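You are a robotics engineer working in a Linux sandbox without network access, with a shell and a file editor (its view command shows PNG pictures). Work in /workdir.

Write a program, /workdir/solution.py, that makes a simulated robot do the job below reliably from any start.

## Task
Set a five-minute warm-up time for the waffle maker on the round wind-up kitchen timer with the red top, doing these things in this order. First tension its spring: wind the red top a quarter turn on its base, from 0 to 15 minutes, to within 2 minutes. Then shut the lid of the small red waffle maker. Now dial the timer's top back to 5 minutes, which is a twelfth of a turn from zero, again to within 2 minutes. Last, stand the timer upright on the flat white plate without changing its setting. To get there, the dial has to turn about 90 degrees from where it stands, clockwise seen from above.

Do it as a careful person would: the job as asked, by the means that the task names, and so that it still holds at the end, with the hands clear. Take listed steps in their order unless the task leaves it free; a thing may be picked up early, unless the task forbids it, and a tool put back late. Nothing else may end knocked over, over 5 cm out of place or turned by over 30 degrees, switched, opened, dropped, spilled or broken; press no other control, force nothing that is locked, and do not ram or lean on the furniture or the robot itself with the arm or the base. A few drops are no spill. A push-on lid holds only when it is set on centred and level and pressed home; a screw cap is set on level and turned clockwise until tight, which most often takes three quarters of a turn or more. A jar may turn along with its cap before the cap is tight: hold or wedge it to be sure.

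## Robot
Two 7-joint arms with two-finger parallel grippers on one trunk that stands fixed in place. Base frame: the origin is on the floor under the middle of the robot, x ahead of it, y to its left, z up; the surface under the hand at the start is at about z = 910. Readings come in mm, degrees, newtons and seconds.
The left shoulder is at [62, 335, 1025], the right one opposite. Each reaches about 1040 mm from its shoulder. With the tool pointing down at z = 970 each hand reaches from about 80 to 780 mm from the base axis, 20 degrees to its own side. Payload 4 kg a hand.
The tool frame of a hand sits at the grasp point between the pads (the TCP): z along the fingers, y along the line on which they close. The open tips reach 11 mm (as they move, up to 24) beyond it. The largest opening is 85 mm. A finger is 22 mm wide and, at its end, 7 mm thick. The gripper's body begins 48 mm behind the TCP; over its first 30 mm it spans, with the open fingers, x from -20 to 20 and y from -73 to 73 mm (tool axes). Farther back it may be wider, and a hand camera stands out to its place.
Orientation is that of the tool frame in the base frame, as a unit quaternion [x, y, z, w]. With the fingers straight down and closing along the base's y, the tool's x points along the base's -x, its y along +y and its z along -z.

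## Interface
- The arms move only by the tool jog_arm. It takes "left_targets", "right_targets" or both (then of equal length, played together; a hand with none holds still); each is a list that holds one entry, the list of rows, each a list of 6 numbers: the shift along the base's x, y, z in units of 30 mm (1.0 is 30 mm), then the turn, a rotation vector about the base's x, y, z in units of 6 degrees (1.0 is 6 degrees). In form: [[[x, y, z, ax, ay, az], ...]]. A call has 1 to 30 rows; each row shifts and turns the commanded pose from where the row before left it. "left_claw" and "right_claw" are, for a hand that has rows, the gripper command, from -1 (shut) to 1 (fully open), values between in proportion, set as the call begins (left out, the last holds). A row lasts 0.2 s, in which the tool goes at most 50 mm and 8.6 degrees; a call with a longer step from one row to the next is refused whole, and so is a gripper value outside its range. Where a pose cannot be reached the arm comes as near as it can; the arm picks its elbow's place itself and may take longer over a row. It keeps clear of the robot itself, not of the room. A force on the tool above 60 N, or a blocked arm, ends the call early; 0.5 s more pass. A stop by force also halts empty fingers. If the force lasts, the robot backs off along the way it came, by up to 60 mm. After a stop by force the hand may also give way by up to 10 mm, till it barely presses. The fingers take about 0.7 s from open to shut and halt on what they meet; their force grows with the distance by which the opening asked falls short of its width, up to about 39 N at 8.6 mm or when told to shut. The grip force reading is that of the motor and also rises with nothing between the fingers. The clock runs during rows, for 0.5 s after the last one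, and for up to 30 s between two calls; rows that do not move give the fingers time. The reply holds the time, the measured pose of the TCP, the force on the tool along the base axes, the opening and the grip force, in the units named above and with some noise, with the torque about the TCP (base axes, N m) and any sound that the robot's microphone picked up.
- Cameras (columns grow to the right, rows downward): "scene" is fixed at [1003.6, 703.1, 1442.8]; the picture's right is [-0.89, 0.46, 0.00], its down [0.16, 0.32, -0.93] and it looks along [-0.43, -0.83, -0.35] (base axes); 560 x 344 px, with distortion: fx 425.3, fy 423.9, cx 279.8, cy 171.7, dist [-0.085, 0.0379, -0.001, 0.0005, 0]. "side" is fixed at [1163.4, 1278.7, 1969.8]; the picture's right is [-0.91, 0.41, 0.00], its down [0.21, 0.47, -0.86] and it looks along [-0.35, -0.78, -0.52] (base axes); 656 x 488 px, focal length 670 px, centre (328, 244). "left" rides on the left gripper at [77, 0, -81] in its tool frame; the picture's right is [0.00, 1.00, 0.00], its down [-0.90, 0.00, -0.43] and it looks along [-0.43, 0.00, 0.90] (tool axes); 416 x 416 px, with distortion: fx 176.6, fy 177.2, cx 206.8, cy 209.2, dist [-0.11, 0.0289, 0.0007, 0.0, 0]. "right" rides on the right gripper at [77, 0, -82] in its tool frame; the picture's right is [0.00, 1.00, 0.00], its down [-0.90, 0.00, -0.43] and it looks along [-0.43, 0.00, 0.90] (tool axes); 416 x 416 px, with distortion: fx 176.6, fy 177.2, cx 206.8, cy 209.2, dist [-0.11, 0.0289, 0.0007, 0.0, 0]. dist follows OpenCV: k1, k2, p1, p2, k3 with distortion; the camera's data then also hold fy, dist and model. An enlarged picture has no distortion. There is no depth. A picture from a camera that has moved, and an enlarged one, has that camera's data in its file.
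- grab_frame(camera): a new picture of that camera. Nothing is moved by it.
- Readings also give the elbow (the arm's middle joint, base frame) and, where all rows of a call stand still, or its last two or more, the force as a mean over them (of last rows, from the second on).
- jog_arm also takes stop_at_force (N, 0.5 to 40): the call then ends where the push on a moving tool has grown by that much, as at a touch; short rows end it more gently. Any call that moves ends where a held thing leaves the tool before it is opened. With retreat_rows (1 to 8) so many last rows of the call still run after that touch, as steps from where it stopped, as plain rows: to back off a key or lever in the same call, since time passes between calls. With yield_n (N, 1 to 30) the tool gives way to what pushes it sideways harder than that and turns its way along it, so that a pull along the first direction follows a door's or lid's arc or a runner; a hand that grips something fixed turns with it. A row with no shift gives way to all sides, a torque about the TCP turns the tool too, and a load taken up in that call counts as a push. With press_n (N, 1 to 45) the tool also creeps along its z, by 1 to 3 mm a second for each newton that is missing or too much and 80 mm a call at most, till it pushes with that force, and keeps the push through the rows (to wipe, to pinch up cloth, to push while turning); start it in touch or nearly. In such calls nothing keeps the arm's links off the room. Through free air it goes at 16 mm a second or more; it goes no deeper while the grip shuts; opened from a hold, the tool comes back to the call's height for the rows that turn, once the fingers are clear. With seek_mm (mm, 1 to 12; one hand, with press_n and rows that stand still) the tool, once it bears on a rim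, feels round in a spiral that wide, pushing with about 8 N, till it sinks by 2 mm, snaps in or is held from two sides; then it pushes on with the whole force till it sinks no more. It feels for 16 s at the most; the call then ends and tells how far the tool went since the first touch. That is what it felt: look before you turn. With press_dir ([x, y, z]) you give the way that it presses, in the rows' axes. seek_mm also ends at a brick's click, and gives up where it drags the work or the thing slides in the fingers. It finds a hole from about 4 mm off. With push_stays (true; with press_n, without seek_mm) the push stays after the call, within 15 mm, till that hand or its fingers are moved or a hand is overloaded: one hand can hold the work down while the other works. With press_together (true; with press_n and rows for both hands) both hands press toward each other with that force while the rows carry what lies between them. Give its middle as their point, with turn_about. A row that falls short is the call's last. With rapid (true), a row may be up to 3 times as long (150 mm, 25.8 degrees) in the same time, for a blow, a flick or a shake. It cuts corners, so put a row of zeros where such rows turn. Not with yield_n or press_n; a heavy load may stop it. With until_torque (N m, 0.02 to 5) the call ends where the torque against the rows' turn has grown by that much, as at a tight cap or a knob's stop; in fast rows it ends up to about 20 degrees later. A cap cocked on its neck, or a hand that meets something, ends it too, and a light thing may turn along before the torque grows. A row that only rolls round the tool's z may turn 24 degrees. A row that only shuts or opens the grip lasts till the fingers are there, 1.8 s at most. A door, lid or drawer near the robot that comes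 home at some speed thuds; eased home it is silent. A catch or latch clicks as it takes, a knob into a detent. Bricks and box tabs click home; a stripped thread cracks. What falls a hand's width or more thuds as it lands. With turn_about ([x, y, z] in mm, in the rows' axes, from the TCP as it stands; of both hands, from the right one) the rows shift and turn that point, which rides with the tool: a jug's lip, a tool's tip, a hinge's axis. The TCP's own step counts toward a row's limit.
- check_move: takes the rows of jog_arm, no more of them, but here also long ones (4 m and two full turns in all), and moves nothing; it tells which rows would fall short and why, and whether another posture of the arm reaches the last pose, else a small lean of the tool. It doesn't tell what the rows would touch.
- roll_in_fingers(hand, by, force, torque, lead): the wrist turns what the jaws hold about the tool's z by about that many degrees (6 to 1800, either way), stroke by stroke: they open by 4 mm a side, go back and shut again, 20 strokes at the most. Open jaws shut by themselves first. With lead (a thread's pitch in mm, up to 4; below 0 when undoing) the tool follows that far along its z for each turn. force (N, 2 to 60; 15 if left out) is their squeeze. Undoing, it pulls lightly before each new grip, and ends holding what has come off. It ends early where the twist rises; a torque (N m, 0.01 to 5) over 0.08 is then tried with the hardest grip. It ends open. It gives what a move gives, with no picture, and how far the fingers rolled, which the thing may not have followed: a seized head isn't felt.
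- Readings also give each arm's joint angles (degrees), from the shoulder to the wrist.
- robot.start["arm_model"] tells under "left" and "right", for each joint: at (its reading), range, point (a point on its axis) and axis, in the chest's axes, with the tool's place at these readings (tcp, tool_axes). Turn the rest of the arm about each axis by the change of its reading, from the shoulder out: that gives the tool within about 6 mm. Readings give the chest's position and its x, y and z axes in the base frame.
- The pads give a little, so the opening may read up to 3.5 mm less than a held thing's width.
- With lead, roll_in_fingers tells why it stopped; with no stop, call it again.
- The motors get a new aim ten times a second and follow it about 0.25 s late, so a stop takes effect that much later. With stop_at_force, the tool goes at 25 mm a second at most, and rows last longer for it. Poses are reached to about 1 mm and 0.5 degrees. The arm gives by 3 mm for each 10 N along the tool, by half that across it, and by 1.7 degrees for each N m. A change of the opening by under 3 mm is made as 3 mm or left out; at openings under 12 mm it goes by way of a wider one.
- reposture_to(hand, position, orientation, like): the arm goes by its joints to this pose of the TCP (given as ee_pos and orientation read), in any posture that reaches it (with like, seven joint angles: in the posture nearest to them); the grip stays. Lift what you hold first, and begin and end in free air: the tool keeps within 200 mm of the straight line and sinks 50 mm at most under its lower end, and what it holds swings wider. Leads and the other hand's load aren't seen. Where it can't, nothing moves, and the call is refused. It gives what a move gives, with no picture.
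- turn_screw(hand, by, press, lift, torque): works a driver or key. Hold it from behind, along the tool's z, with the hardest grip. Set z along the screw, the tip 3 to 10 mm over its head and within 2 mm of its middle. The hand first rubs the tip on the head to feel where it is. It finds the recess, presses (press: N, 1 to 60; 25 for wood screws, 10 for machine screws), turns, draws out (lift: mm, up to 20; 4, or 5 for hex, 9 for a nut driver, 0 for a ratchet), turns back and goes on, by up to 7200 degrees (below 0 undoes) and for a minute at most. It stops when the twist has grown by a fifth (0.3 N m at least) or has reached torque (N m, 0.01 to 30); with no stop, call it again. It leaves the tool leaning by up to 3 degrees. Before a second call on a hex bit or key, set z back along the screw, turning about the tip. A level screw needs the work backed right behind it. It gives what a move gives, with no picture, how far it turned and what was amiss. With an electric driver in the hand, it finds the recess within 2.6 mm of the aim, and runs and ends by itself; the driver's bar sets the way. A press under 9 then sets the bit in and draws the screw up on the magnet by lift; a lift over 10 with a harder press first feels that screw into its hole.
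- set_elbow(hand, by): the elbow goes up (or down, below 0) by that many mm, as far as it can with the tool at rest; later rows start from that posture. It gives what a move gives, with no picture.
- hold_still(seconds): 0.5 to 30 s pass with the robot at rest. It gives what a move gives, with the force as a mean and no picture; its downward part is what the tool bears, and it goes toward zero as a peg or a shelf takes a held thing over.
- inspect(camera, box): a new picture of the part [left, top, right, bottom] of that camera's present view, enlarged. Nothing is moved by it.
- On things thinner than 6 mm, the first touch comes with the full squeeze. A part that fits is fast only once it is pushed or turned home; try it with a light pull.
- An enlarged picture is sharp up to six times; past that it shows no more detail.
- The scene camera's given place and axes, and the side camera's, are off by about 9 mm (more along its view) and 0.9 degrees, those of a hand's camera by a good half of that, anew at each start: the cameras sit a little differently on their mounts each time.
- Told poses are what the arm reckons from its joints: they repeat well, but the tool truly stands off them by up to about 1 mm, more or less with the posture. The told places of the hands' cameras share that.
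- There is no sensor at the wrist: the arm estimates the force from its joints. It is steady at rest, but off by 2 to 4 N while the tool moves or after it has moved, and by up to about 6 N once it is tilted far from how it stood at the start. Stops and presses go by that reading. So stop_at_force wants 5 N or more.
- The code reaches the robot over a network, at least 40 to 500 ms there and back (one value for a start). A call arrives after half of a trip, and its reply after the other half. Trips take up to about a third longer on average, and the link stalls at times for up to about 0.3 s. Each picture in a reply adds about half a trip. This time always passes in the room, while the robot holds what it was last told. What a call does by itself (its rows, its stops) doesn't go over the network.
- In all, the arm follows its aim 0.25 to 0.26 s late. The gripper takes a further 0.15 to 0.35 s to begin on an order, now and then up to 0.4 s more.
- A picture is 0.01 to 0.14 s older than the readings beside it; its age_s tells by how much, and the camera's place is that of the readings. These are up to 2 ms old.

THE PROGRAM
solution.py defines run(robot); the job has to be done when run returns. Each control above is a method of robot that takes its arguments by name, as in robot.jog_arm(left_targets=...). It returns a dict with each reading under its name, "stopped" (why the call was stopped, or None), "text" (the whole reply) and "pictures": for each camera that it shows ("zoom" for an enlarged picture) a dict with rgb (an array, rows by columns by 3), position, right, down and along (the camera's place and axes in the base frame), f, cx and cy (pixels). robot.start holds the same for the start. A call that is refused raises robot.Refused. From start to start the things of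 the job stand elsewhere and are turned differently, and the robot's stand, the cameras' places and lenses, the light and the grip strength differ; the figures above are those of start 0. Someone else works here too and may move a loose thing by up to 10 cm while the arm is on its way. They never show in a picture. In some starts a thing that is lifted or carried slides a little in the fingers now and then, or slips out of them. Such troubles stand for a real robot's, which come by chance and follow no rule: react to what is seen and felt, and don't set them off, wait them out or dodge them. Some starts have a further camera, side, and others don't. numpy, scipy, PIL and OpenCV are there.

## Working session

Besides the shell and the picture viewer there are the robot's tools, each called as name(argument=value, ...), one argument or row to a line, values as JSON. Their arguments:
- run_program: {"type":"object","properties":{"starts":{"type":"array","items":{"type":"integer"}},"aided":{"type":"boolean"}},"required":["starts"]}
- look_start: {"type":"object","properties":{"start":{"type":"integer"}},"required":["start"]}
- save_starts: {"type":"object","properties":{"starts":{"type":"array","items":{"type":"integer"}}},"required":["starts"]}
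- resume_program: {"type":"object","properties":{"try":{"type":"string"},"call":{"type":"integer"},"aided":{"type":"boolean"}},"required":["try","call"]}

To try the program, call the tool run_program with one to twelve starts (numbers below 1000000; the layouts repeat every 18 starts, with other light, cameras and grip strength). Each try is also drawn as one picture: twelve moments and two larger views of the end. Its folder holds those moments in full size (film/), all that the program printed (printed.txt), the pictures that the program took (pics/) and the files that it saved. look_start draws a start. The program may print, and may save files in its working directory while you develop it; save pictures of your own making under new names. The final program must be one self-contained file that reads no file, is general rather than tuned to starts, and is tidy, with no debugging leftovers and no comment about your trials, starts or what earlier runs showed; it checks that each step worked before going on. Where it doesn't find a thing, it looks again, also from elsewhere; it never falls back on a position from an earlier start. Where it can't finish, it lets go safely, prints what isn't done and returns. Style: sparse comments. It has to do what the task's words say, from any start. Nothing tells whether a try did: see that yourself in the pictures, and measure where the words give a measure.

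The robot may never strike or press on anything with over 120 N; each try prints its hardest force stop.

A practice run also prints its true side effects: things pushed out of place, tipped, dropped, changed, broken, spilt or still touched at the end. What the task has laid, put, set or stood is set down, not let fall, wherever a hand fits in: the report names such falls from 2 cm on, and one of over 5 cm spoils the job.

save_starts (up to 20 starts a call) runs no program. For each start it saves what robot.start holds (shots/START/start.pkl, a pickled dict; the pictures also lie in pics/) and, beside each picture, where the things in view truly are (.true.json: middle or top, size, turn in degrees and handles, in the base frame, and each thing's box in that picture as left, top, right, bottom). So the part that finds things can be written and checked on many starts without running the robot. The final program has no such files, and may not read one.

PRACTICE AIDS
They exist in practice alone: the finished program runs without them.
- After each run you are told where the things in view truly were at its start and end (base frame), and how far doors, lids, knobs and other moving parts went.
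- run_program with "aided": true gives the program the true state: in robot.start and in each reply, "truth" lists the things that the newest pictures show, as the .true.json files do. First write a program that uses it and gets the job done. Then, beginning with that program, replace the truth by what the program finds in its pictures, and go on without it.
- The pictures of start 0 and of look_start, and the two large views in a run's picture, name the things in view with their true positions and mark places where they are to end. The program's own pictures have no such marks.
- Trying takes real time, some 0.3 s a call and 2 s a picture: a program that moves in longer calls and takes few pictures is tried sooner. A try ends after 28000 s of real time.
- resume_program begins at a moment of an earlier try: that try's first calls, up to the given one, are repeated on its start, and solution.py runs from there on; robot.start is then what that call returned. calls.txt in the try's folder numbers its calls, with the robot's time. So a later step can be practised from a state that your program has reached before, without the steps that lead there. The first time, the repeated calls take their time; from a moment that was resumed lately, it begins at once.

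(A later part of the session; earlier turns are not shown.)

```bash
cd /workdir && cat src/c_arm.py src/z_dev.py; cat mk.sh tr.sh sm.py
```

```text
# ---------------------------------------------------------------- arm

SHOULDER = np.array([62.0, -335.0, 1025.0])
WRIST_TO_TCP = 310.0
WIDE_OPEN = 85.0
STILL = [0.0] * 6


def fingertip(opening):
    """The tip of the finger on the tool's -y side, in the tool frame."""
    return np.array([0.0, -opening / 2, np.sqrt(57.0 ** 2 - (opening / 2 - 5) ** 2) - 32])


def rows_through(poses, step, swivel):
    rows = []
    for (p0, r0), (p1, r1) in zip(poses, poses[1:]):
        shift, twist = p1 - p0, Rotation.from_matrix(r1 @ r0.T).as_rotvec(degrees=True)
        count = int(max(1, np.ceil(np.linalg.norm(shift) / step), np.ceil(np.linalg.norm(twist) / swivel)))
        rows += [(np.append(shift / 30, twist / 6) / count).tolist()] * count
    return rows


def arm_angles(position, axes):
    """The right arm's bearing and wrist roll at a pose, with the elbow above the arm."""
    reach = bearing(position - WRIST_TO_TCP * axes[:, 2] - SHOULDER)
    return reach, wrap(bearing(axes[:, 1]) + 90 - reach)


class Arm:
    def __init__(self, robot, hand):
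        self.robot = robot
        self.hand = hand
        self.readings = dict(robot.start)
        self.mount = np.zeros(6)

    def call(self, control, **arguments):
        reply = getattr(self.robot, control)(**arguments)
        self.readings.update(reply)
        trace(self, control, arguments, reply)
        return reply

    @property
    def pose(self):
        return (np.array(self.readings[self.hand + "_ee_pos"], float),
                Rotation.from_quat(self.readings[self.hand + "_orientation"]).as_matrix())

    @property
    def opening(self):
        return self.readings[self.hand + "_grip_width"]

    def jog(self, rows, opening=None, **options):
        """Plays the rows; returns why they were cut short, or None."""
        if opening is not None:
            options[self.hand + "_claw"] = float(2 * opening / WIDE_OPEN - 1)
        for i in range(0, len(rows), 30):
            stopped = self.call("jog_arm", **{self.hand + "_targets": [rows[i:i + 30]]}, **options)["stopped"]
            if stopped:
                return stopped
        return None

    def set_fingers(self, opening):
        return self.jog([STILL] * 4, opening)

    def glide(self, position, axes=None, step=35.0, **options):
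        axes = self.pose[1] if axes is None else axes
        return self.jog(rows_through([self.pose, (position, axes)], step, 7.0), **options)

    def miss(self, position, axes):
        """The distance from a pose, with a degree counted as 2 mm."""
        here, facing = self.pose
        return max(np.linalg.norm(here - position), 2 * np.degrees(Rotation.from_matrix(axes @ facing.T).magnitude()))

    def move(self, position, axes=None, within=2.0, **options):
        """Goes straight through free air, and makes up for what an earlier contact left over."""
        axes = self.pose[1] if axes is None else axes
        for _ in range(3):
            stopped = self.glide(position, axes, **options)
            if stopped:
                raise Trouble(f"the arm was stopped on its way ({stopped})")
            if self.miss(position, axes) < within:
                return
        if self.miss(position, axes) > within + 4:
            raise Trouble("a pose is out of the arm's reach")

    def rise(self, z, **options):
        here = self.pose[0]
        if here[2] < z - 5:
            self.move(np.append(here[:2], z), within=20, **options)

    def point_down(self, position, azimuth):
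        """Goes to a pose with the fingers down, rolling the way that the wrist has room for."""
        here, facing = self.pose
        if facing[2, 2] < -0.98:
            reach, roll = arm_angles(here, facing)
            halfway = (reach + roll + sum(arm_angles(position, tool(azimuth)))) / 2
            poses = [self.pose, ((here + position) / 2, tool(halfway)), (position, tool(azimuth))]
            if self.jog(rows_through(poses, 35.0, 8.0)):
                raise Trouble("the arm was stopped on its way")
        if self.miss(position, tool(azimuth)) > 8 or abs(self.readings[self.hand + "_joint angles"][2]) > 40:
            self.swing(position, tool(azimuth))

    def swing(self, position, axes):
        """Goes to a pose in free air by the joints, so that the elbow ends up above the arm."""
        reach, roll = arm_angles(position, axes)
        try:
            stopped = self.call("reposture_to", hand=self.hand, position=position.tolist(),
                                orientation=Rotation.from_matrix(axes).as_quat().tolist(),
                                like=[float(reach), 20.0, 0.0, 90.0, 0.0, 70.0, float(roll)])["stopped"]
        except self.robot.Refused as why:
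            say("refused", why)
            return self.move(position, axes, within=10)
        if stopped:
            raise Trouble(f"the arm was stopped on its way ({stopped})")

    def look(self):
        self.call("hold_still", seconds=0.5)
        return View(self.call("grab_frame", camera=self.hand)["pictures"][self.hand], self.mount)

    def enlarge(self, wide, point, radius):
        height, width = wide.rgb.shape[:2]
        half = int(np.clip(radius * wide.scale(point), 35, min(width, height) // 2))
        u, v = np.clip(wide.project(point), half, [width - half, height - half]).astype(int).tolist()
        box = [u - half, v - half, u + half, v + half]
        return View(self.call("inspect", camera=self.hand, box=box)["pictures"]["zoom"], self.mount)


np.set_printoptions(precision=2, suppress=True, linewidth=200)
_log = open("trace.txt", "w")
_t = [0.0]
def say(*a):
    line = " ".join(f"{x:.2f}" if isinstance(x, (float, np.floating)) else str(x) for x in a)
    _log.write(f"      ## {line}\n"); _log.flush()
def trace(arm, control, args, reply):
    h = arm.hand; r = arm.readings
    if control in ("grab_frame", "inspect", "hold_still"):
        extra = ""
        for t in reply.get("truth", []) if control == "grab_frame" else []:
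            if t["name"] in ("kitchen timer", "dial", "side plate", "waffle maker lid"):
                extra += f" {t['name'][:7]}:{t.get('now', '')}{t.get('pivot', t['centre'])}{t.get('yaw', '')}"
        if control != "hold_still": _log.write(f"{r['t']:.1f} {control}{extra}\n")
        return
    o = {k: v for k, v in args.items() if k in ("right_claw", "press_n", "stop_at_force")}
    lid = [t.get("now") for t in reply.get("truth", []) if t["name"] == "waffle maker lid"]
    if lid and 0 <= lid[0] < 113 and r[h + "_ee_pos"][0] > 700: o["lid"] = lid[0]
    heard = [l for l in reply["text"].split("\n") if "heard" in l]
    _log.write(f"{r['t']:.1f} {control[:3]} {len(args.get(h + '_targets', [[]])[0])} {o} p{r[h + '_ee_pos']} F{r[h + '_wrist_force']} w{r[h + '_grip_width']} q{np.round(r[h + '_joint angles']).astype(int).tolist()} {reply['stopped'] or ''} {heard or ''}\n"); _log.flush()
#!/bin/bash
cd /workdir; cat src/a_see.py src/b_waffle.py src/c_arm.py src/d_job.py src/z_dev.py > solution.py; python -m py_compile solution.py
#!/bin/bash
# compact view of a trace: notes, stops, sounds
for d in "$@"; do echo "== $d"; grep -E "##|stopped|heard|lid'" $d/trace.txt | sed -E "s/right_//; s/ +/ /g; s/'stop_at_force': [0-9]+,? ?//; s/'claw': [-0-9.]+,? ?//; s/q\[[^]]*\]//" | cut -c1-${W:-150}; done
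import sys,re,glob
# one line per run: weakest margins, retries, slides
for d in sys.argv[1:]:
    L=open(d+'/trace.txt').read().split('\n'); g=lambda k:[l.split(k,1)[1].strip() for l in L if k in l]
    num=lambda s:[float(x) for x in re.findall(r'-?\d+\.?\d*',s)]
    ah=[num(x) for x in g('## at hand')]; pl=[num(x) for x in g('## plate')]; ze=[num(x) for x in g('## zero')]
    ag=[min(num(x)) for x in g('## agreement')]; q=[num(l.split(' q[')[1].split(']')[0]) for l in L if ' q[' in l][1:]
    print(d.split('/')[-1],'mount',[num(x)[-1] for x in g('## mount')],'dial',[x.split()[-1] for x in g('## dial')],'zero %.2f/%.2f'%(min(z[0] for z in ze),min(z[1] for z in ze)),
      'agr',ag,'plate',[f'{p[3]:.2f}/{p[4]:.2f}' for p in pl],'hand',[round(max(map(abs,a[:3]))) for a in ah],'rep',sum(' rep ' in l for l in L),'thud',sum('thud' in l for l in L),
      'stops',[l.split('hand):')[-1][:28] for l in L if 'stopped' in l or 'refused' in l])
```

```bash
cd /workdir && cat src/a_see.py src/b_waffle.py
```

```text
"""Wind the kitchen timer, shut the waffle maker, dial back and stand the timer on the plate.

Lengths are in mm and angles in degrees, in the base frame. The right arm does the work.
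"""
import cv2
import numpy as np
from scipy.optimize import least_squares, minimize
from scipy.spatial.transform import Rotation

COUNTER = 910.0
UP = np.array([0.0, 0.0, 1.0])

TIMER_RADIUS = 31.0
TIMER_TOP = ((31.0, 49.6), (30.5, 52.4), (28.3, 57.2), (19.0, 62.0))  # red part: radius, height
DEGREES_PER_MINUTE = 6.0
PLATE_RADIUS = 84.0
PLATE_RIM = 20.0


class Trouble(Exception):
    """A step could not be done."""


# ---------------------------------------------------------------- geometry

def wrap(angle):
    return (angle + 180.0) % 360.0 - 180.0


def heading(azimuth):
    a = np.radians(azimuth)
    return np.stack([np.cos(a), np.sin(a), np.zeros_like(a)], -1)


def bearing(v):
    return np.degrees(np.arctan2(v[1], v[0]))


def apart(a, b):
    return np.hypot(a[0] - b[0], a[1] - b[1])


def turn(vector):
    return Rotation.from_rotvec(np.radians(vector)).as_matrix()


def tool(azimuth, dip=90.0, roll=0.0):
    """Tool axes for fingers that dip below a heading; pointing down, the camera lies that way."""
    z = heading(azimuth) * np.cos(np.radians(dip)) - UP * np.sin(np.radians(dip))
    y = heading(azimuth - 90.0)
    return turn(z * roll) @ np.column_stack([np.cross(y, z), y, z])


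def revolve(profile, step):
    """Points on the surface that a profile of (radius, height) pairs sweeps around z."""
    ring = heading(np.arange(0.0, 360.0, step))
    return np.vstack([ring * radius + UP * height for radius, height in profile])


def ramp(x, zero, one):
    return np.clip((x - zero) / (one - zero), 0.0, 1.0)


# ---------------------------------------------------------------- pictures

class View:
    """A picture whose camera pose is corrected by a mounting error (shift and turn)."""

    def __init__(self, picture, mount):
        self.picture = picture
        self.rgb = np.asarray(picture["rgb"])
        axes = np.column_stack([picture["right"], picture["down"], picture["along"]])
        self.eye = np.asarray(picture["position"], float) + axes @ mount[:3]
        self.axes = axes @ turn(mount[3:])
        self.focus = np.array([picture["f"], picture.get("fy") or picture["f"]])
        self.centre = np.array([picture["cx"], picture["cy"]])
        self.dist = np.zeros(5) if picture.get("dist") is None else np.array(picture["dist"], float)

    def project(self, points):
        q = (points - self.eye) @ self.axes
        depth = np.maximum(q[..., 2], 1.0)
        x, y = q[..., 0] / depth, q[..., 1] / depth
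        k1, k2, p1, p2, k3 = self.dist
        r2 = x * x + y * y
        k = 1 + r2 * (k1 + r2 * (k2 + r2 * k3))
        bent = [x * k + 2 * p1 * x * y + p2 * (r2 + 2 * x * x), y * k + 2 * p2 * x * y + p1 * (r2 + 2 * y * y)]
        return np.stack(bent, -1) * self.focus + self.centre

    def on_level(self, pixel, z):
        """Where the ray through a pixel meets a height, or None."""
        flat = ((np.asarray(pixel, float) - self.centre) / self.focus).reshape(1, 1, 2)
        ray = self.axes @ np.append(cv2.undistortPoints(flat, np.eye(3), self.dist), 1.0)
        reach = (z - self.eye[2]) / ray[2]
        return self.eye + ray * reach if reach > 0 else None

    def sample(self, image, points):
        uv = np.clip(self.project(points), -1e4, 1e4).astype(np.float32)
        return cv2.remap(image, uv[..., 0], uv[..., 1], cv2.INTER_LINEAR)

    def scale(self, point):
        """Pixels per mm at a point."""
        return self.focus[0] / max((point - self.eye) @ self.axes[:, 2], 1.0)

    def above_fingers(self):
        """A mask of the rows in which the hand itself never shows."""
        mask = np.zeros(self.rgb.shape[:2], np.float32)
        mask[:max(0, int(self.centre[1] + 0.15 * self.focus[1]))] = 1
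        return mask

    def channels(self, blur=0.7):
        return cv2.split(cv2.GaussianBlur(self.rgb.astype(np.float32), (0, 0), blur))

    def redness(self):
        r, g, b = self.channels()
        return (r - np.maximum(g, b)) / (r + 12)


CELL = 2.0


def floor_plan(z):
    """A level grid over the part of the counter that a hand pointing down can work on."""
    x, y = np.meshgrid(np.arange(100.0, 760.0, CELL), np.arange(-700.0, 500.0, CELL))
    return np.dstack([x, y, np.full_like(x, z)])


def polar_kernel(radius):
    x, y = np.meshgrid(*[np.arange(-radius, radius + 1.0, CELL)] * 2)
    return np.hypot(x, y), np.arctan2(y, x)


def mean_over(image, weights):
    return cv2.filter2D(image, -1, (weights / np.abs(weights).sum()).astype(np.float32))


# ---------------------------------------------------------------- timer

DIRECTIONS = heading(np.arange(0.0, 360.0, 10.0))[:, :2]
RED_TOP = revolve(TIMER_TOP, 4.0)


def spot_timer(view):
    """The middle of the timer's foot, roughly, from a wide picture; or None."""
    red = (view.redness() > 0.33).astype(np.uint8)
    blobs, _ = cv2.findContours(red, cv2.RETR_EXTERNAL, cv2.CHAIN_APPROX_SIMPLE)
    cv2.drawContours(red, blobs, -1, 1, -1)
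    plan = floor_plan(COUNTER + 55)
    red = view.sample(red.astype(np.float32), plan)
    r, _ = polar_kernel(50)
    match = mean_over(red, r < 29) - 2 * mean_over(red, (r > 40) & (r < 50))
    best = np.unravel_index(match.argmax(), match.shape)
    return np.append(plan[best][:2], COUNTER) if match[best] > 0.5 else None


def top_outline(view, foot):
    """How far the red top reaches in each direction of an enlarged picture; or None."""
    red = cv2.morphologyEx((view.redness() > 0.33).astype(np.uint8), cv2.MORPH_OPEN, np.ones((7, 7), np.uint8))
    blobs, _ = cv2.findContours(red, cv2.RETR_EXTERNAL, cv2.CHAIN_APPROX_NONE)
    hulls = [cv2.convexHull(blob) for blob in blobs]
    expected = np.pi * (TIMER_RADIUS * view.scale(foot + 55 * UP)) ** 2
    hulls = [hull for hull in hulls if cv2.contourArea(hull) > 0.4 * expected]
    if not hulls:
        return None
    return (max(hulls, key=cv2.contourArea)[:, 0] @ DIRECTIONS.T).max(0) + 0.5


def outline_error(view, outline, foot):
    return ((view.project(foot + RED_TOP) @ DIRECTIONS.T).max(0) - outline) / view.scale(foot + 55 * UP)


def fit_timer(view, outline, foot):
    """The middle of the timer's foot and the misfit of an upright timer there."""
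    fit = least_squares(lambda x: outline_error(view, outline, x), foot, loss="cauchy", f_scale=0.4)
    return fit.x, np.percentile(np.abs(fit.fun), 75)


def fit_mount(sightings, foot):
    """The camera's mounting error from outlines of the timer, and the worst picture's misfit."""
    def errors(x):
        misfits = [outline_error(View(view.picture, x[:6]), outline, np.append(x[6:], COUNTER))
                   for view, outline in sightings]
        return np.concatenate(misfits + [0.2 * x[:6] / [4, 4, 8, 0.6, 0.6, 0.6]])

    fit = least_squares(errors, np.append(np.zeros(6), foot[:2]), loss="soft_l1", f_scale=0.3)
    misfit = np.median(np.abs(fit.fun[:-6]).reshape(len(sightings), -1), axis=1).max()
    return fit.x[:6], misfit


ARC_STEP = 0.25
BAND = np.arange(49.4, 36.0, -0.2)  # heights of the printed band's rows


def dial_print():
    """The ink on the unrolled band, from its zero counter-clockwise."""
    ink = np.zeros((len(BAND), round(360 / ARC_STEP)), np.float32)

    def put(patch, middle, width, low, high):
        rows = np.flatnonzero((BAND > low) & (BAND < high))
        columns = np.arange(round((middle - width / 2) / ARC_STEP), round((middle + width / 2) / ARC_STEP) + 1)
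        ink[np.ix_(rows, columns)] = cv2.resize(patch, (len(columns), len(rows)), interpolation=cv2.INTER_AREA)

    for minute in range(60):
        put(np.full((1, 1), 0.5 if minute % 5 else 0.9), minute * DEGREES_PER_MINUTE, 1.0, 36, 41.0 if minute % 5 else 42.6)
    for minute in (0, 10, 20, 40, 50):
        for i, digit in enumerate(str(minute)):
            font = cv2.FONT_HERSHEY_COMPLEX if digit == "1" else cv2.FONT_HERSHEY_SIMPLEX
            glyph = cv2.putText(np.zeros((90, 90), np.uint8), digit, (10, 75), font, 2.5, 1, 8)
            x, y, w, h = cv2.boundingRect(glyph)
            middle = minute * DEGREES_PER_MINUTE + 7.7 * (i - (len(str(minute)) - 1) / 2)
            put(glyph[y:y + h, x:x + w].astype(np.float32), middle, 6.5, 43.5, 49.0)
    return cv2.GaussianBlur(ink, (0, 0), 1.5)


DIAL_PRINT = dial_print()


def unroll(view, image, foot, heights, half_arc):
    """The near side of the timer's wall, unrolled, and the azimuth of each column."""
    middle = round(bearing(view.eye - foot) / ARC_STEP)
    azimuths = ARC_STEP * (middle + np.arange(-round(half_arc / ARC_STEP), round(half_arc / ARC_STEP)))
    return view.sample(image, foot + TIMER_RADIUS * heading(azimuths) + heights[:, None, None] * UP), azimuths


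def find_mark(view, foot):
    """The azimuth of the red index mark on the base, or None."""
    strip, azimuths = unroll(view, view.redness(), foot, np.arange(24.5, 31.5, 0.25), 62)
    profile = cv2.GaussianBlur(np.median(strip, axis=0), (0, 0), 3).ravel()
    profile -= np.median(profile)
    strong = profile > profile.max() / 2
    if profile.max() < 0.15 or np.ptp(azimuths[strong]) > 9:
        return None
    return wrap(azimuths[strong].mean())


def find_zero(view, foot):
    """The azimuth of the dial's zero, or None if the numerals leave doubt."""
    heights = np.arange(BAND[0] + 2.0, BAND[-1] - 2.0, -0.2)
    strip, azimuths = unroll(view, view.channels(0.5)[1], foot, heights, 52)
    ink = 1 - strip / (cv2.blur(np.percentile(strip, 75, axis=0)[None], (41, 1)) + 5)
    ink = np.clip(ink, 0, 0.6).astype(np.float32)
    loop = np.hstack([DIAL_PRINT, DIAL_PRINT[:, :len(azimuths) - 1]])
    match = np.max([cv2.matchTemplate(loop, ink[i:i + len(BAND)], cv2.TM_CCOEFF_NORMED)[0]
                    for i in range(0, len(heights) - len(BAND) + 1, 2)], axis=0)
    zeros = azimuths[0] - ARC_STEP * np.arange(len(match))
    best = match.argmax()
    rival = match[np.abs(wrap(zeros - zeros[best])) > 4].max()
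    say("zero", match[best], match[best] - rival)
    return wrap(zeros[best]) if match[best] > max(0.55, rival + 0.025) else None


# ---------------------------------------------------------------- plate

def rim_map(view):
    """For each cell of the floor plan, how sharply the edges around it form a plate's rim."""
    plan = floor_plan(COUNTER + PLATE_RIM)
    shade = cv2.GaussianBlur(np.log(view.sample(view.channels(0.6)[2], plan) + 10), (0, 0), 0.7)
    gx, gy = cv2.Sobel(shade, -1, 1, 0) / 8, cv2.Sobel(shade, -1, 0, 1) / 8
    edges = cv2.Canny((gx * 1e4).astype(np.int16), (gy * 1e4).astype(np.int16), 60, 120, L2gradient=True) > 0
    clear = view.sample(view.above_fingers(), plan) > 0.99
    edges &= cv2.erode(clear.astype(np.uint8), np.ones((5, 5))) > 0
    slope = np.hypot(gx, gy)
    hits, seen = np.zeros((2,) + edges.shape, np.float32)
    for x, y, _ in heading(np.arange(0.0, 360.0, 5.0)):
        radial = edges & (np.abs(gx * x + gy * y) > 0.975 * slope)
        shift = np.array([[1, 0, -x * PLATE_RADIUS / CELL], [0, 1, -y * PLATE_RADIUS / CELL]])
        hits += cv2.warpAffine(cv2.dilate(radial.astype(np.float32), np.ones((3, 3))), shift, edges.shape[::-1])
        seen += cv2.warpAffine(clear.astype(np.float32), shift, edges.shape[::-1])
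    share = hits / np.maximum(seen, 36)
    return cv2.GaussianBlur(share, (0, 0), 0.8) - cv2.GaussianBlur(share, (0, 0), 6)


def spot_plate(views, near=None):
    """The plate's middle, or None. The rim of a bowl is higher, and so shifts between views."""
    plan = floor_plan(COUNTER + PLATE_RIM)
    match = np.min([rim_map(view) for view in views], axis=0)
    if near is not None:
        offset = np.linalg.norm(plan - near, axis=2)
        match = match * (offset < 130) + 0.05 * (offset < 6)
    best = np.unravel_index(match.argmax(), match.shape)
    say("plate", plan[best], match[best], match[np.linalg.norm(plan - plan[best], axis=2) > 30].max())
    return plan[best] if match[best] > (0.27 if len(views) == 1 else 0.2) else None


# ---------------------------------------------------------------- waffle maker
# Its state is the hinge's middle (x, y, z), the hinge's azimuth and the lid's opening angle.
# Parts are convex and given as (out from the hinge, along it, up from the shut lid's plane).

OTHER, BLACK, RED = 0, 1, 2


def disc(*profile):
    return revolve(profile, 15.0) + [66.0, 0.0, 0.0]


def slab(inner, outer, low, high):
    return np.array([[r, side * half, n] for r, half in (inner, outer) for side in (-1, 1) for n in (low, high)], float)


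WAFFLE_BASE = [(disc((58.5, 0), (63, -6), (61, -42.5)), BLACK), (slab((-6, 20), (8, 20), -30, 5), BLACK)]
WAFFLE_LID = [(disc((63.5, 4), (58, 7), (58, 10.5)), BLACK), (slab((114, 35), (146, 23), 11.5, 17.5), RED),
              (slab((-14.5, 15.5), (10, 26), 13, 19), RED), (disc((62, 10.5), (62, 18), (50.5, 29.5)), RED),
              (disc((38, 30)), OTHER)]


def lid_axes(azimuth, opening):
    out, a = heading(azimuth + 90.0), np.radians(opening)
    return np.array([out * np.cos(a) + UP * np.sin(a), heading(azimuth), UP * np.cos(a) - out * np.sin(a)])


def waffle_colours(view):
    """Per pixel from -1 to 1: is it black, is it the shell's red; 0 where the fingers may be."""
    r, g, b = view.channels()
    bright = np.percentile(r, 80)
    tint = (b - g) / (r + 5)
    red = ramp((r - g) / (r + 0.1 * bright), 0.36, 0.5) * ramp(tint, -0.2, -0.08) * ramp(tint, 0.26, 0.16)
    black = ramp(r / bright, 0.55, 0.3) * (1 - red)
    clear = view.above_fingers()
    return {BLACK: (2 * black - 1) * clear, RED: (2 * red - 1) * clear}


def draw_waffle(view, state):
    hinge, azimuth, opening = state[:3], state[3], state[4]
    eye = view.eye - hinge
    base = [(hinge + points @ lid_axes(azimuth, 0.0), colour) for points, colour in WAFFLE_BASE]
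    axes = lid_axes(azimuth, opening)
    lid = [(hinge + points @ axes, colour) for points, colour in WAFFLE_LID]
    if eye @ axes[2] < 12:
        lid.reverse()
    drawing = np.zeros(view.rgb.shape[:2], np.uint8)
    for points, colour in base + lid if eye @ lid_axes(azimuth, opening / 2)[2] > 0 else lid + base:
        corners = np.round(np.clip(view.project(points), -2000, 2000) * 16).astype(np.int32)
        cv2.fillConvexPoly(drawing, cv2.convexHull(corners), colour, cv2.LINE_8, 4)
    return drawing


class WaffleFit:
    """Compares drawings of the waffle maker with pictures of it."""

    def __init__(self, views):
        self.views = [(view, waffle_colours(view)) for view in views]

    def score(self, state, near):
        total = 0.0
        for view, colours in self.views:
            drawing = draw_waffle(view, state)
            hits = colours[BLACK][drawing == BLACK].sum() + 2 * colours[RED][drawing == RED].sum()
            total += hits / view.scale(near) ** 2
        return total / 1000

    def agreement(self, state, of=(BLACK, RED)):
        """How well the worst colour fits in the worst picture, from -1 to 1."""
        shares = []
        for view, colours in self.views:
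            drawing = draw_waffle(view, state)
            for colour in of:
                hits = colours[colour][drawing == colour]
                shares.append(hits.sum() / (np.count_nonzero(hits) + 10))
        say("agreement", np.round(shares, 2))
        return min(shares)

    def refine(self, state, spreads):
        for spread in spreads:
            options = {"initial_simplex": np.vstack([state, state + spread * np.eye(5)]),
                       "xatol": spread / 25, "fatol": 1.0, "maxfev": 260}
            state = minimize(lambda x, near: -self.score(x, near), state, (state[:3],), "Nelder-Mead",
                             bounds=[(None, None)] * 4 + [(-8, 140)], options=options).x
        return state

    def search(self):
        """The best state of a waffle maker whose open lid is one of the first picture's red spots."""
        view, colours = self.views[0]
        _, _, sizes, middles = cv2.connectedComponentsWithStats((colours[RED] > 0).astype(np.uint8))
        guesses = []
        for pixel in middles[1:][sizes[1:, cv2.CC_STAT_AREA] >= 20]:
            for height in (115, 145, 175):
                point = view.on_level(pixel, COUNTER + height)
                if point is None or apart(point, view.eye) > 800:
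                    continue
                guesses += [np.append(point - [90, 0, 15] @ lid_axes(azimuth, 110.0), [azimuth, 110.0])
                            for azimuth in np.arange(-180.0, 180.0, 20.0)]
        guesses.sort(key=lambda state: -self.score(state, state[:3]))
        fits = [self.refine(state, [15.0]) for state in guesses[:5]]
        return max(fits, key=lambda state: self.score(state, state[:3]), default=None)
```

```bash
cd /workdir && python sm.py runs/011_*; W=170 ./tr.sh runs/011_start111 | grep -v "lid'" | head -120
```

```text
011_start104 mount [0.07] dial ['-0.02', '15.65', '13.85', '5.35', '4.50'] zero 0.82/0.09 agr [0.48, 0.71, 0.77, 0.62] plate ['0.39/0.22', '0.36/0.18', '0.40/0.14'] hand [0, 0, 1, 0, 1] rep 5 thud 0 stops [' the force on the tool chang']
011_start109 mount [0.1] dial ['0.00', '15.71', '14.25', '5.38', '5.17'] zero 0.86/0.07 agr [0.65, 0.74, 0.86, 0.66] plate ['0.41/0.20', '0.45/0.17', '0.46/0.16'] hand [1, 73, 0, 1, 3, 2] rep 3 thud 0 stops [' the force on the tool chang']
011_start110 mount [0.07] dial ['0.00', '15.73', '14.25', '5.62', '5.46'] zero 0.85/0.08 agr [0.68, 0.76, 0.73, 0.64] plate ['0.41/0.20', '0.45/0.15', '0.48/0.16'] hand [48, 0, 1, 1, 2, 1] rep 3 thud 1 stops [' the force on the tool chang']
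011_start111 mount [0.12] dial ['0.08', '15.58', '13.92', '5.52', '4.92', '4.65', '5.50', '4.12', '3.79', '5.48', '5.35'] zero 0.87/0.05 agr [0.6, 0.77, 0.72, 0.71] plate ['0.38/0.22', '0.39/0.23', '0.36/0.20', '0.43/0.16', '0.36/0.13'] hand [0, 1, 1, 1, 0, 0, 0, 1, 1] rep 4 thud 0 stops [' the held thing left the too', ' the held thing left the too', ' the force on the tool chang']
011_start112 mount [0.1] dial ['0.00', '15.62', '13.83', '5.50', '5.12'] zero 0.85/0.09 agr [0.69, 0.75, 0.83, 0.69] plate ['0.45/0.18', '0.43/0.17', '0.35/0.16'] hand [1, 1, 1, 1, 1] rep 5 thud 1 stops [' the force on the tool chang']
011_start113 mount [0.11] dial ['0.04', '15.56', '13.94', '5.48', '4.79'] zero 0.91/0.09 agr [0.67, 0.76, 0.78, 0.74] plate ['0.44/0.15', '0.45/0.17', '0.43/0.19'] hand [1, 1, 0, 1, 1] rep 4 thud 0 stops [' the force on the tool chang']
== runs/011_start111
 ## mount [ 5.05 -5.61 -3.5 -0.66 -0.1 -0.15] 0.12
 ## timer [ 423.48 -306.91 909.73] 0.07
 ## zero 0.90 0.18
 ## dial 176.00 175.50 0.08
 ## timer [ 423.7 -307.04 909.95] 0.06
 ## at hand [-0.12 0.41 -0.49] 0.14
 ## timer [ 424.93 -307.78 909.96] 0.06
 ## zero 0.90 0.09
 ## dial 175.50 82.00 15.58
 ## search [930.07 3.7 979.4 24.49 113.57]
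 ## agreement [0.92 0.6 0.77 0.71]
 ## waffle [931.55 1.31 984.11 26.82 114.67]
 ## agreement [0.96 0.92 0.95 0.77]
 ## agreement [0.72]
 ## waffle [928.54 -0.03 987.41 22.83 -0.92]
 ## agreement [0.73 0.71 0.77 0.77]
 ## plate [350. 20. 930.] 0.38 0.22
 ## timer [ 424.76 -307.4 909.96] 0.05
 ## zero 0.93 0.05
 ## dial 175.50 92.00 13.92
 ## timer [ 424.86 -307.97 910.05] 0.07
 ## at hand [ 0.26 0.19 -0.63] 0.22
 ## timer [ 424.45 -308.38 909.95] 0.07
 ## zero 0.90 0.18
 ## dial 175.38 142.25 5.52
 ## timer [ 424.56 -308.4 910. ] 0.07
 ## at hand [ 0.24 0.67 -0.71] 0.29
215.3 jog 14 {} p[424.6, -300.4, 995.4] F[-4.1, 2.6, 15.2] w26.4  stopped in row 1 (right hand): the held thing left the tool; the commanded pose is now the measured one 
 ## timer [ 429.4 -302.19 909.91] 0.05
 ## zero 0.92 0.17
 ## dial 164.50 135.00 4.92
 ## end [ 429.4 -302.19 909.91] [350. 20. 930.] 4.92
 ## plate [350. 18. 930.] 0.39 0.23
 ## timer [ 429.38 -302.07 909.74] 0.06
 ## zero 0.91 0.17
 ## dial 164.62 136.75 4.65
 ## timer [ 429.61 -302.06 909.85] 0.06
 ## at hand [-0.11 0.79 -0.7 ] 0.23
 ## timer [ 429.38 -303.29 909.99] 0.06
 ## zero 0.91 0.17
 ## dial 164.50 131.50 5.50
 ## timer [ 429.69 -303.46 909.84] 0.06
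 ## at hand [ 0.2 0.29 -0.09] 0.25
289.6 jog 14 {} p[409.3, -213.6, 995.8] F[-1.9, 1.4, 4.3] w0.0  stopped in row 4 (right hand): the held thing left the tool; the commanded pose is now the measured one 
 ## timer [ 413.79 -223.94 909.91] 0.06
 ## zero 0.89 0.17
 ## dial 166.75 142.00 4.12
 ## end [ 413.79 -223.94 909.91] [350. 18. 930.] 4.12
 ## plate [350. 18. 930.] 0.36 0.20
 ## timer [ 413.63 -224.01 909.73] 0.07
 ## zero 0.90 0.17
 ## dial 166.50 143.75 3.79
 ## timer [ 413.64 -224.12 909.89] 0.06
 ## at hand [-0.15 0.36 -0.23] 0.19
 ## timer [ 413.61 -225.13 909.85] 0.06
 ## zero 0.91 0.17
 ## dial 166.12 133.25 5.48
 ## timer [ 413.55 -225.36 910.1 ] 0.06
 ## at hand [ 0.24 -0.38 -0.38] 0.31
 ## at hand [ 1.26 -0.57 0.81] 0.50
 ## plate [354. 18. 930.] 0.43 0.16
375.6 jog 19 {} p[350.2, 18.1, 959.6] F[-1.2, -1.5, 2.1] w61.6  stopped in row 14 (right hand): the force on the tool changed by as much as was asked; the commanded pose 
 ## at hand [ 1.02 -0.72 0.29] 0.58
 ## plate [352. 14. 930.] 0.36 0.13
 ## timer [350.45 17.15 915.62] 0.09
 ## zero 0.87 0.14
 ## dial 168.88 136.75 5.35
 ## end [350.45 17.15 915.62] [352. 14. 930.] 5.35
```

```bash
cd /workdir && ls runs/011_start111 runs/011_start111/film; sed -n '/^20[5-9]\./,$p' runs/011_start111/trace.txt | cut -c1-220 | head -70; cat runs/011_start111/printed.txt
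```

```text
runs/011_start111:
calls.txt
film
film.png
pics
printed.txt
solution.py
trace.txt

runs/011_start111/film:
00_0s.png
01_24s.png
02_40s.png
03_67s.png
04_95s.png
05_124s.png
06_148s.png
07_187s.png
08_221s.png
09_277s.png
10_325s.png
11_392s.png
206.7 jog 1 {'right_claw': 0.7882352941176471} p[425.0, -308.3, 997.5] F[-2.2, -1.2, 2.1] w76.5 q[18, 11, 18, 104, -4, 66, 1]  
209.4 jog 9 {'stop_at_force': 12} p[424.6, -308.7, 952.8] F[-1.3, -1.1, 0.9] w76.5 q[17, 14, 18, 110, -5, 57, 2]  
210.6 grab_frame dial:31.7[425.0, -307.0, 949.0] waffle :-0.0[933.0, 2.0, 985.0] kitchen:[425.0, -307.0, 927.0]-95.0 side pl:[349.0, 19.0, 920.0]28.0
      ## at hand [ 0.24  0.67 -0.71] 0.29
212.8 jog 4 {'right_claw': -1.0} p[424.5, -308.4, 953.5] F[-0.6, -1.1, 1.3] w61.6 q[17, 14, 18, 110, -5, 57, 2]  
214.2 jog 4 {} p[424.3, -308.8, 989.8] F[-2.4, 1.7, 1.2] w63.2 q[18, 11, 18, 105, -4, 64, 1]  
215.3 jog 14 {} p[424.6, -300.4, 995.4] F[-4.1, 2.6, 15.2] w26.4 q[19, 11, 17, 105, -3, 64, -1] stopped in row 1 (right hand): the held thing left the tool; the commanded pose is now the measured one 
218.3 jog 4 {'right_claw': 0.7882352941176471} p[425.3, -300.6, 995.9] F[-0.8, -0.2, 1.3] w76.0 q[19, 11, 17, 105, -3, 64, -1]  
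219.6 jog 3 {} p[423.4, -300.9, 1040.3] F[-0.2, -0.8, -0.4] w76.0 q[19, 8, 17, 99, -2, 73, -2]  
220.8 jog 1 {'right_claw': 1.0} p[423.4, -301.0, 1040.0] F[-0.5, -0.7, 0.1] w84.8 q[19, 8, 17, 99, -2, 73, -2]  
225.5 jog 20 {} p[368.9, -275.3, 1044.7] F[0.1, 1.6, 0.4] w84.8 q[12, 2, 2, 105, 0, 73, 145]  
226.7 grab_frame dial:29.4[430.0, -301.0, 949.0] waffle :-0.0[933.0, 2.0, 985.0] kitchen:[430.0, -301.0, 927.0]-105.0 side pl:[349.0, 19.0, 920.0]28.0
226.7 inspect
      ## timer [ 429.4  -302.19  909.91] 0.05
      ## zero 0.92 0.17
      ## dial 164.50 135.00 4.92
      ## end [ 429.4  -302.19  909.91] [350.  20. 930.] 4.92
232.1 jog 20 {} p[399.3, 100.8, 1149.9] F[-0.8, -0.3, 1.4] w84.8 q[55, 36, 10, 36, -6, 108, -49]  
233.3 grab_frame dial:28.7[430.0, -301.0, 949.0] waffle :-0.0[933.0, 2.0, 985.0] kitchen:[430.0, -301.0, 927.0]-105.0 side pl:[349.0, 19.0, 920.0]28.0
235.5 jog 6 {} p[399.7, -101.1, 1149.9] F[-0.6, -0.5, 0.9] w84.8 q[42, 13, 12, 73, -3, 94, -31]  
236.7 grab_frame dial:28.4[430.0, -301.0, 949.0] waffle :-0.0[933.0, 2.0, 985.0] kitchen:[430.0, -301.0, 927.0]-105.0 side pl:[349.0, 19.0, 920.0]28.0
      ## plate [350.  18. 930.] 0.39 0.23
242.1 jog 20 {} p[374.3, -276.6, 1046.4] F[-1.8, -1.3, 3.8] w84.8 q[16, 2, 7, 104, 0, 73, 146]  
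243.3 grab_frame dial:27.8[430.0, -301.0, 949.0] waffle :-0.0[933.0, 2.0, 985.0] kitchen:[430.0, -301.0, 927.0]-105.0 side pl:[349.0, 19.0, 920.0]28.0
243.3 inspect
      ## timer [ 429.38 -302.07  909.74] 0.06
      ## zero 0.91 0.17
      ## dial 164.62 136.75 4.65
248.6 jog 20 {} p[429.9, -301.9, 1014.4] F[-1.0, 0.8, 1.0] w84.8 q[24, 11, 24, 101, -5, 69, 5]  
249.8 grab_frame dial:27.1[430.0, -301.0, 949.0] waffle :-0.0[933.0, 2.0, 985.0] kitchen:[430.0, -301.0, 927.0]-105.0 side pl:[349.0, 19.0, 920.0]28.0
249.8 inspect
      ## timer [ 429.61 -302.06  909.85] 0.06
251.8 jog 1 {'right_claw': 0.7882352941176471} p[429.8, -302.2, 996.0] F[-1.7, -0.1, 2.5] w76.0 q[23, 12, 23, 104, -5, 66, 6]  
253.7 jog 6 {'stop_at_force': 12} p[429.7, -302.7, 968.3] F[-0.1, -0.9, 0.7] w76.0 q[25, 14, 25, 107, -6, 60, 7]  
254.9 grab_frame dial:26.6[430.0, -301.0, 949.0] waffle :-0.0[933.0, 2.0, 985.0] kitchen:[430.0, -301.0, 927.0]-105.0 side pl:[349.0, 19.0, 920.0]28.0
      ## at hand [-0.11  0.79 -0.7 ] 0.23
257.2 jog 4 {'right_claw': -1.0} p[429.7, -302.6, 968.6] F[-0.3, -1.3, 1.4] w61.1 q[25, 14, 25, 107, -6, 60, 7]  
259.5 jog 8 {'press_n': 14} p[429.8, -302.6, 968.5] F[-2.1, -0.4, 15.0] w61.1 q[26, 14, 26, 107, -7, 60, 0]  
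261.9 jog 4 {'right_claw': 0.7882352941176471} p[429.5, -302.5, 968.6] F[0.8, 0.6, 1.9] w76.5 q[26, 14, 26, 107, -7, 60, 0]  
263.4 jog 4 {} p[429.2, -302.8, 1038.6] F[-0.9, -0.1, 0.3] w76.5 q[26, 9, 26, 98, -4, 73, -3]  
264.6 jog 1 {'right_claw': 1.0} p[429.3, -303.0, 1038.4] F[-1.2, 0.1, 0.3] w85.1 q[26, 9, 26, 98, -4, 73, -3]  
265.5 jog 1 {} p[430.0, -301.9, 1045.0] F[-2.0, -0.5, 1.4] w85.1 q[26, 9, 26, 97, -4, 74, -3]  
270.3 jog 20 {} p[375.3, -276.3, 1044.5] F[-1.5, -0.9, -0.3] w85.1 q[18, 2, 9, 105, 0, 73, 146]  
271.5 grab_frame dial:32.7[430.0, -302.0, 949.0] waffle :-0.0[933.0, 2.0, 985.0] kitchen:[430.0, -302.0, 927.0]-106.0 side pl:[349.0, 19.0, 920.0]28.0
271.5 inspect
      ## timer [ 429.38 -303.29  909.99] 0.06
      ## zero 0.91 0.17
      ## dial 164.50 131.50 5.50
276.8 jog 20 {} p[430.2, -302.0, 1014.7] F[-1.1, -2.2, 2.1] w85.1 q[26, 11, 26, 101, -5, 69, 2]  
278.0 grab_frame dial:32.1[430.0, -302.0, 949.0] waffle :-0.0[933.0, 2.0, 985.0] kitchen:[430.0, -302.0, 927.0]-106.0 side pl:[349.0, 19.0, 920.0]28.0
278.0 inspect
      ## timer [ 429.69 -303.46  909.84] 0.06
280.0 jog 1 {'right_claw': 0.7882352941176471} p[428.8, -303.6, 996.9] F[-2.3, 0.5, 1.9] w76.5 q[25, 12, 26, 104, -6, 66, 2]  
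282.5 jog 9 {'stop_at_force': 12} p[429.8, -303.4, 952.4] F[-0.8, -1.7, 3.0] w76.5 q[24, 15, 25, 109, -7, 58, 4]  
283.7 grab_frame dial:31.5[430.0, -302.0, 949.0] waffle :-0.0[933.0, 2.0, 985.0] kitchen:[430.0, -302.0, 927.0]-106.0 side pl:[349.0, 19.0, 920.0]28.0
      ## at hand [ 0.2   0.29 -0.09] 0.25
286.1 jog 4 {'right_claw': -1.0} p[430.0, -303.2, 952.9] F[-0.7, -1.4, 3.4] w62.1 q[24, 15, 25, 109, -7, 58, 4]  
287.6 jog 4 {} p[430.2, -303.9, 988.7] F[-1.2, -1.5, 0.9] w62.1 q[24, 12, 25, 105, -6, 64, 3]  
289.6 jog 14 {} p[409.3, -213.6, 995.8] F[-1.9, 1.4, 4.3] w0.0 q[37, 11, 23, 104, -4, 65, -13] stopped in row 4 (right hand): the held thing left the tool; the commanded pose is now the measured one 
292.3 jog 4 {'right_claw': 0.7882352941176471} p[409.3, -214.5, 993.8] F[-1.1, 0.2, -0.2] w76.5 q[37, 11, 23, 104, -4, 65, -13]  
293.6 jog 3 {} p[408.7, -214.3, 1045.4] F[1.0, 0.8, 1.5] w76.5 q[38, 9, 22, 98, -3, 74, -15]  
294.9 jog 1 {'right_claw': 1.0} p[408.9, -214.4, 1045.1] F[0.8, 0.9, 1.9] w85.1 q[37, 9, 22, 98, -3, 74, -15]  
300.0 jog 22 {} p[352.1, -198.9, 1045.0] F[-0.1, -0.5, 1.9] w85.1 q[28, 2, 5, 104, 0, 73, 141]  
301.2 grab_frame dial:24.7[414.0, -223.0, 949.0] waffle :-0.0[933.0, 2.0, 985.0] kitchen:[414.0, -223.0, 927.0]-103.0 side pl:[349.0, 19.0, 920.0]28.0
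301.2 inspect
      ## timer [ 413.79 -223.94  909.91] 0.06
      ## zero 0.89 0.17
      ## dial 166.75 142.00 4.12
      ## end [ 413.79 -223.94  909.91] [350.  18. 930.] 4.12
307.0 jog 22 {} p[400.3, 99.9, 1150.8] F[-1.9, -1.7, 1.4] w85.1 q[58, 36, 20, 36, -12, 109, -46]  
Done: the lid is shut and the timer stands on the plate at 5.4 minutes.
```

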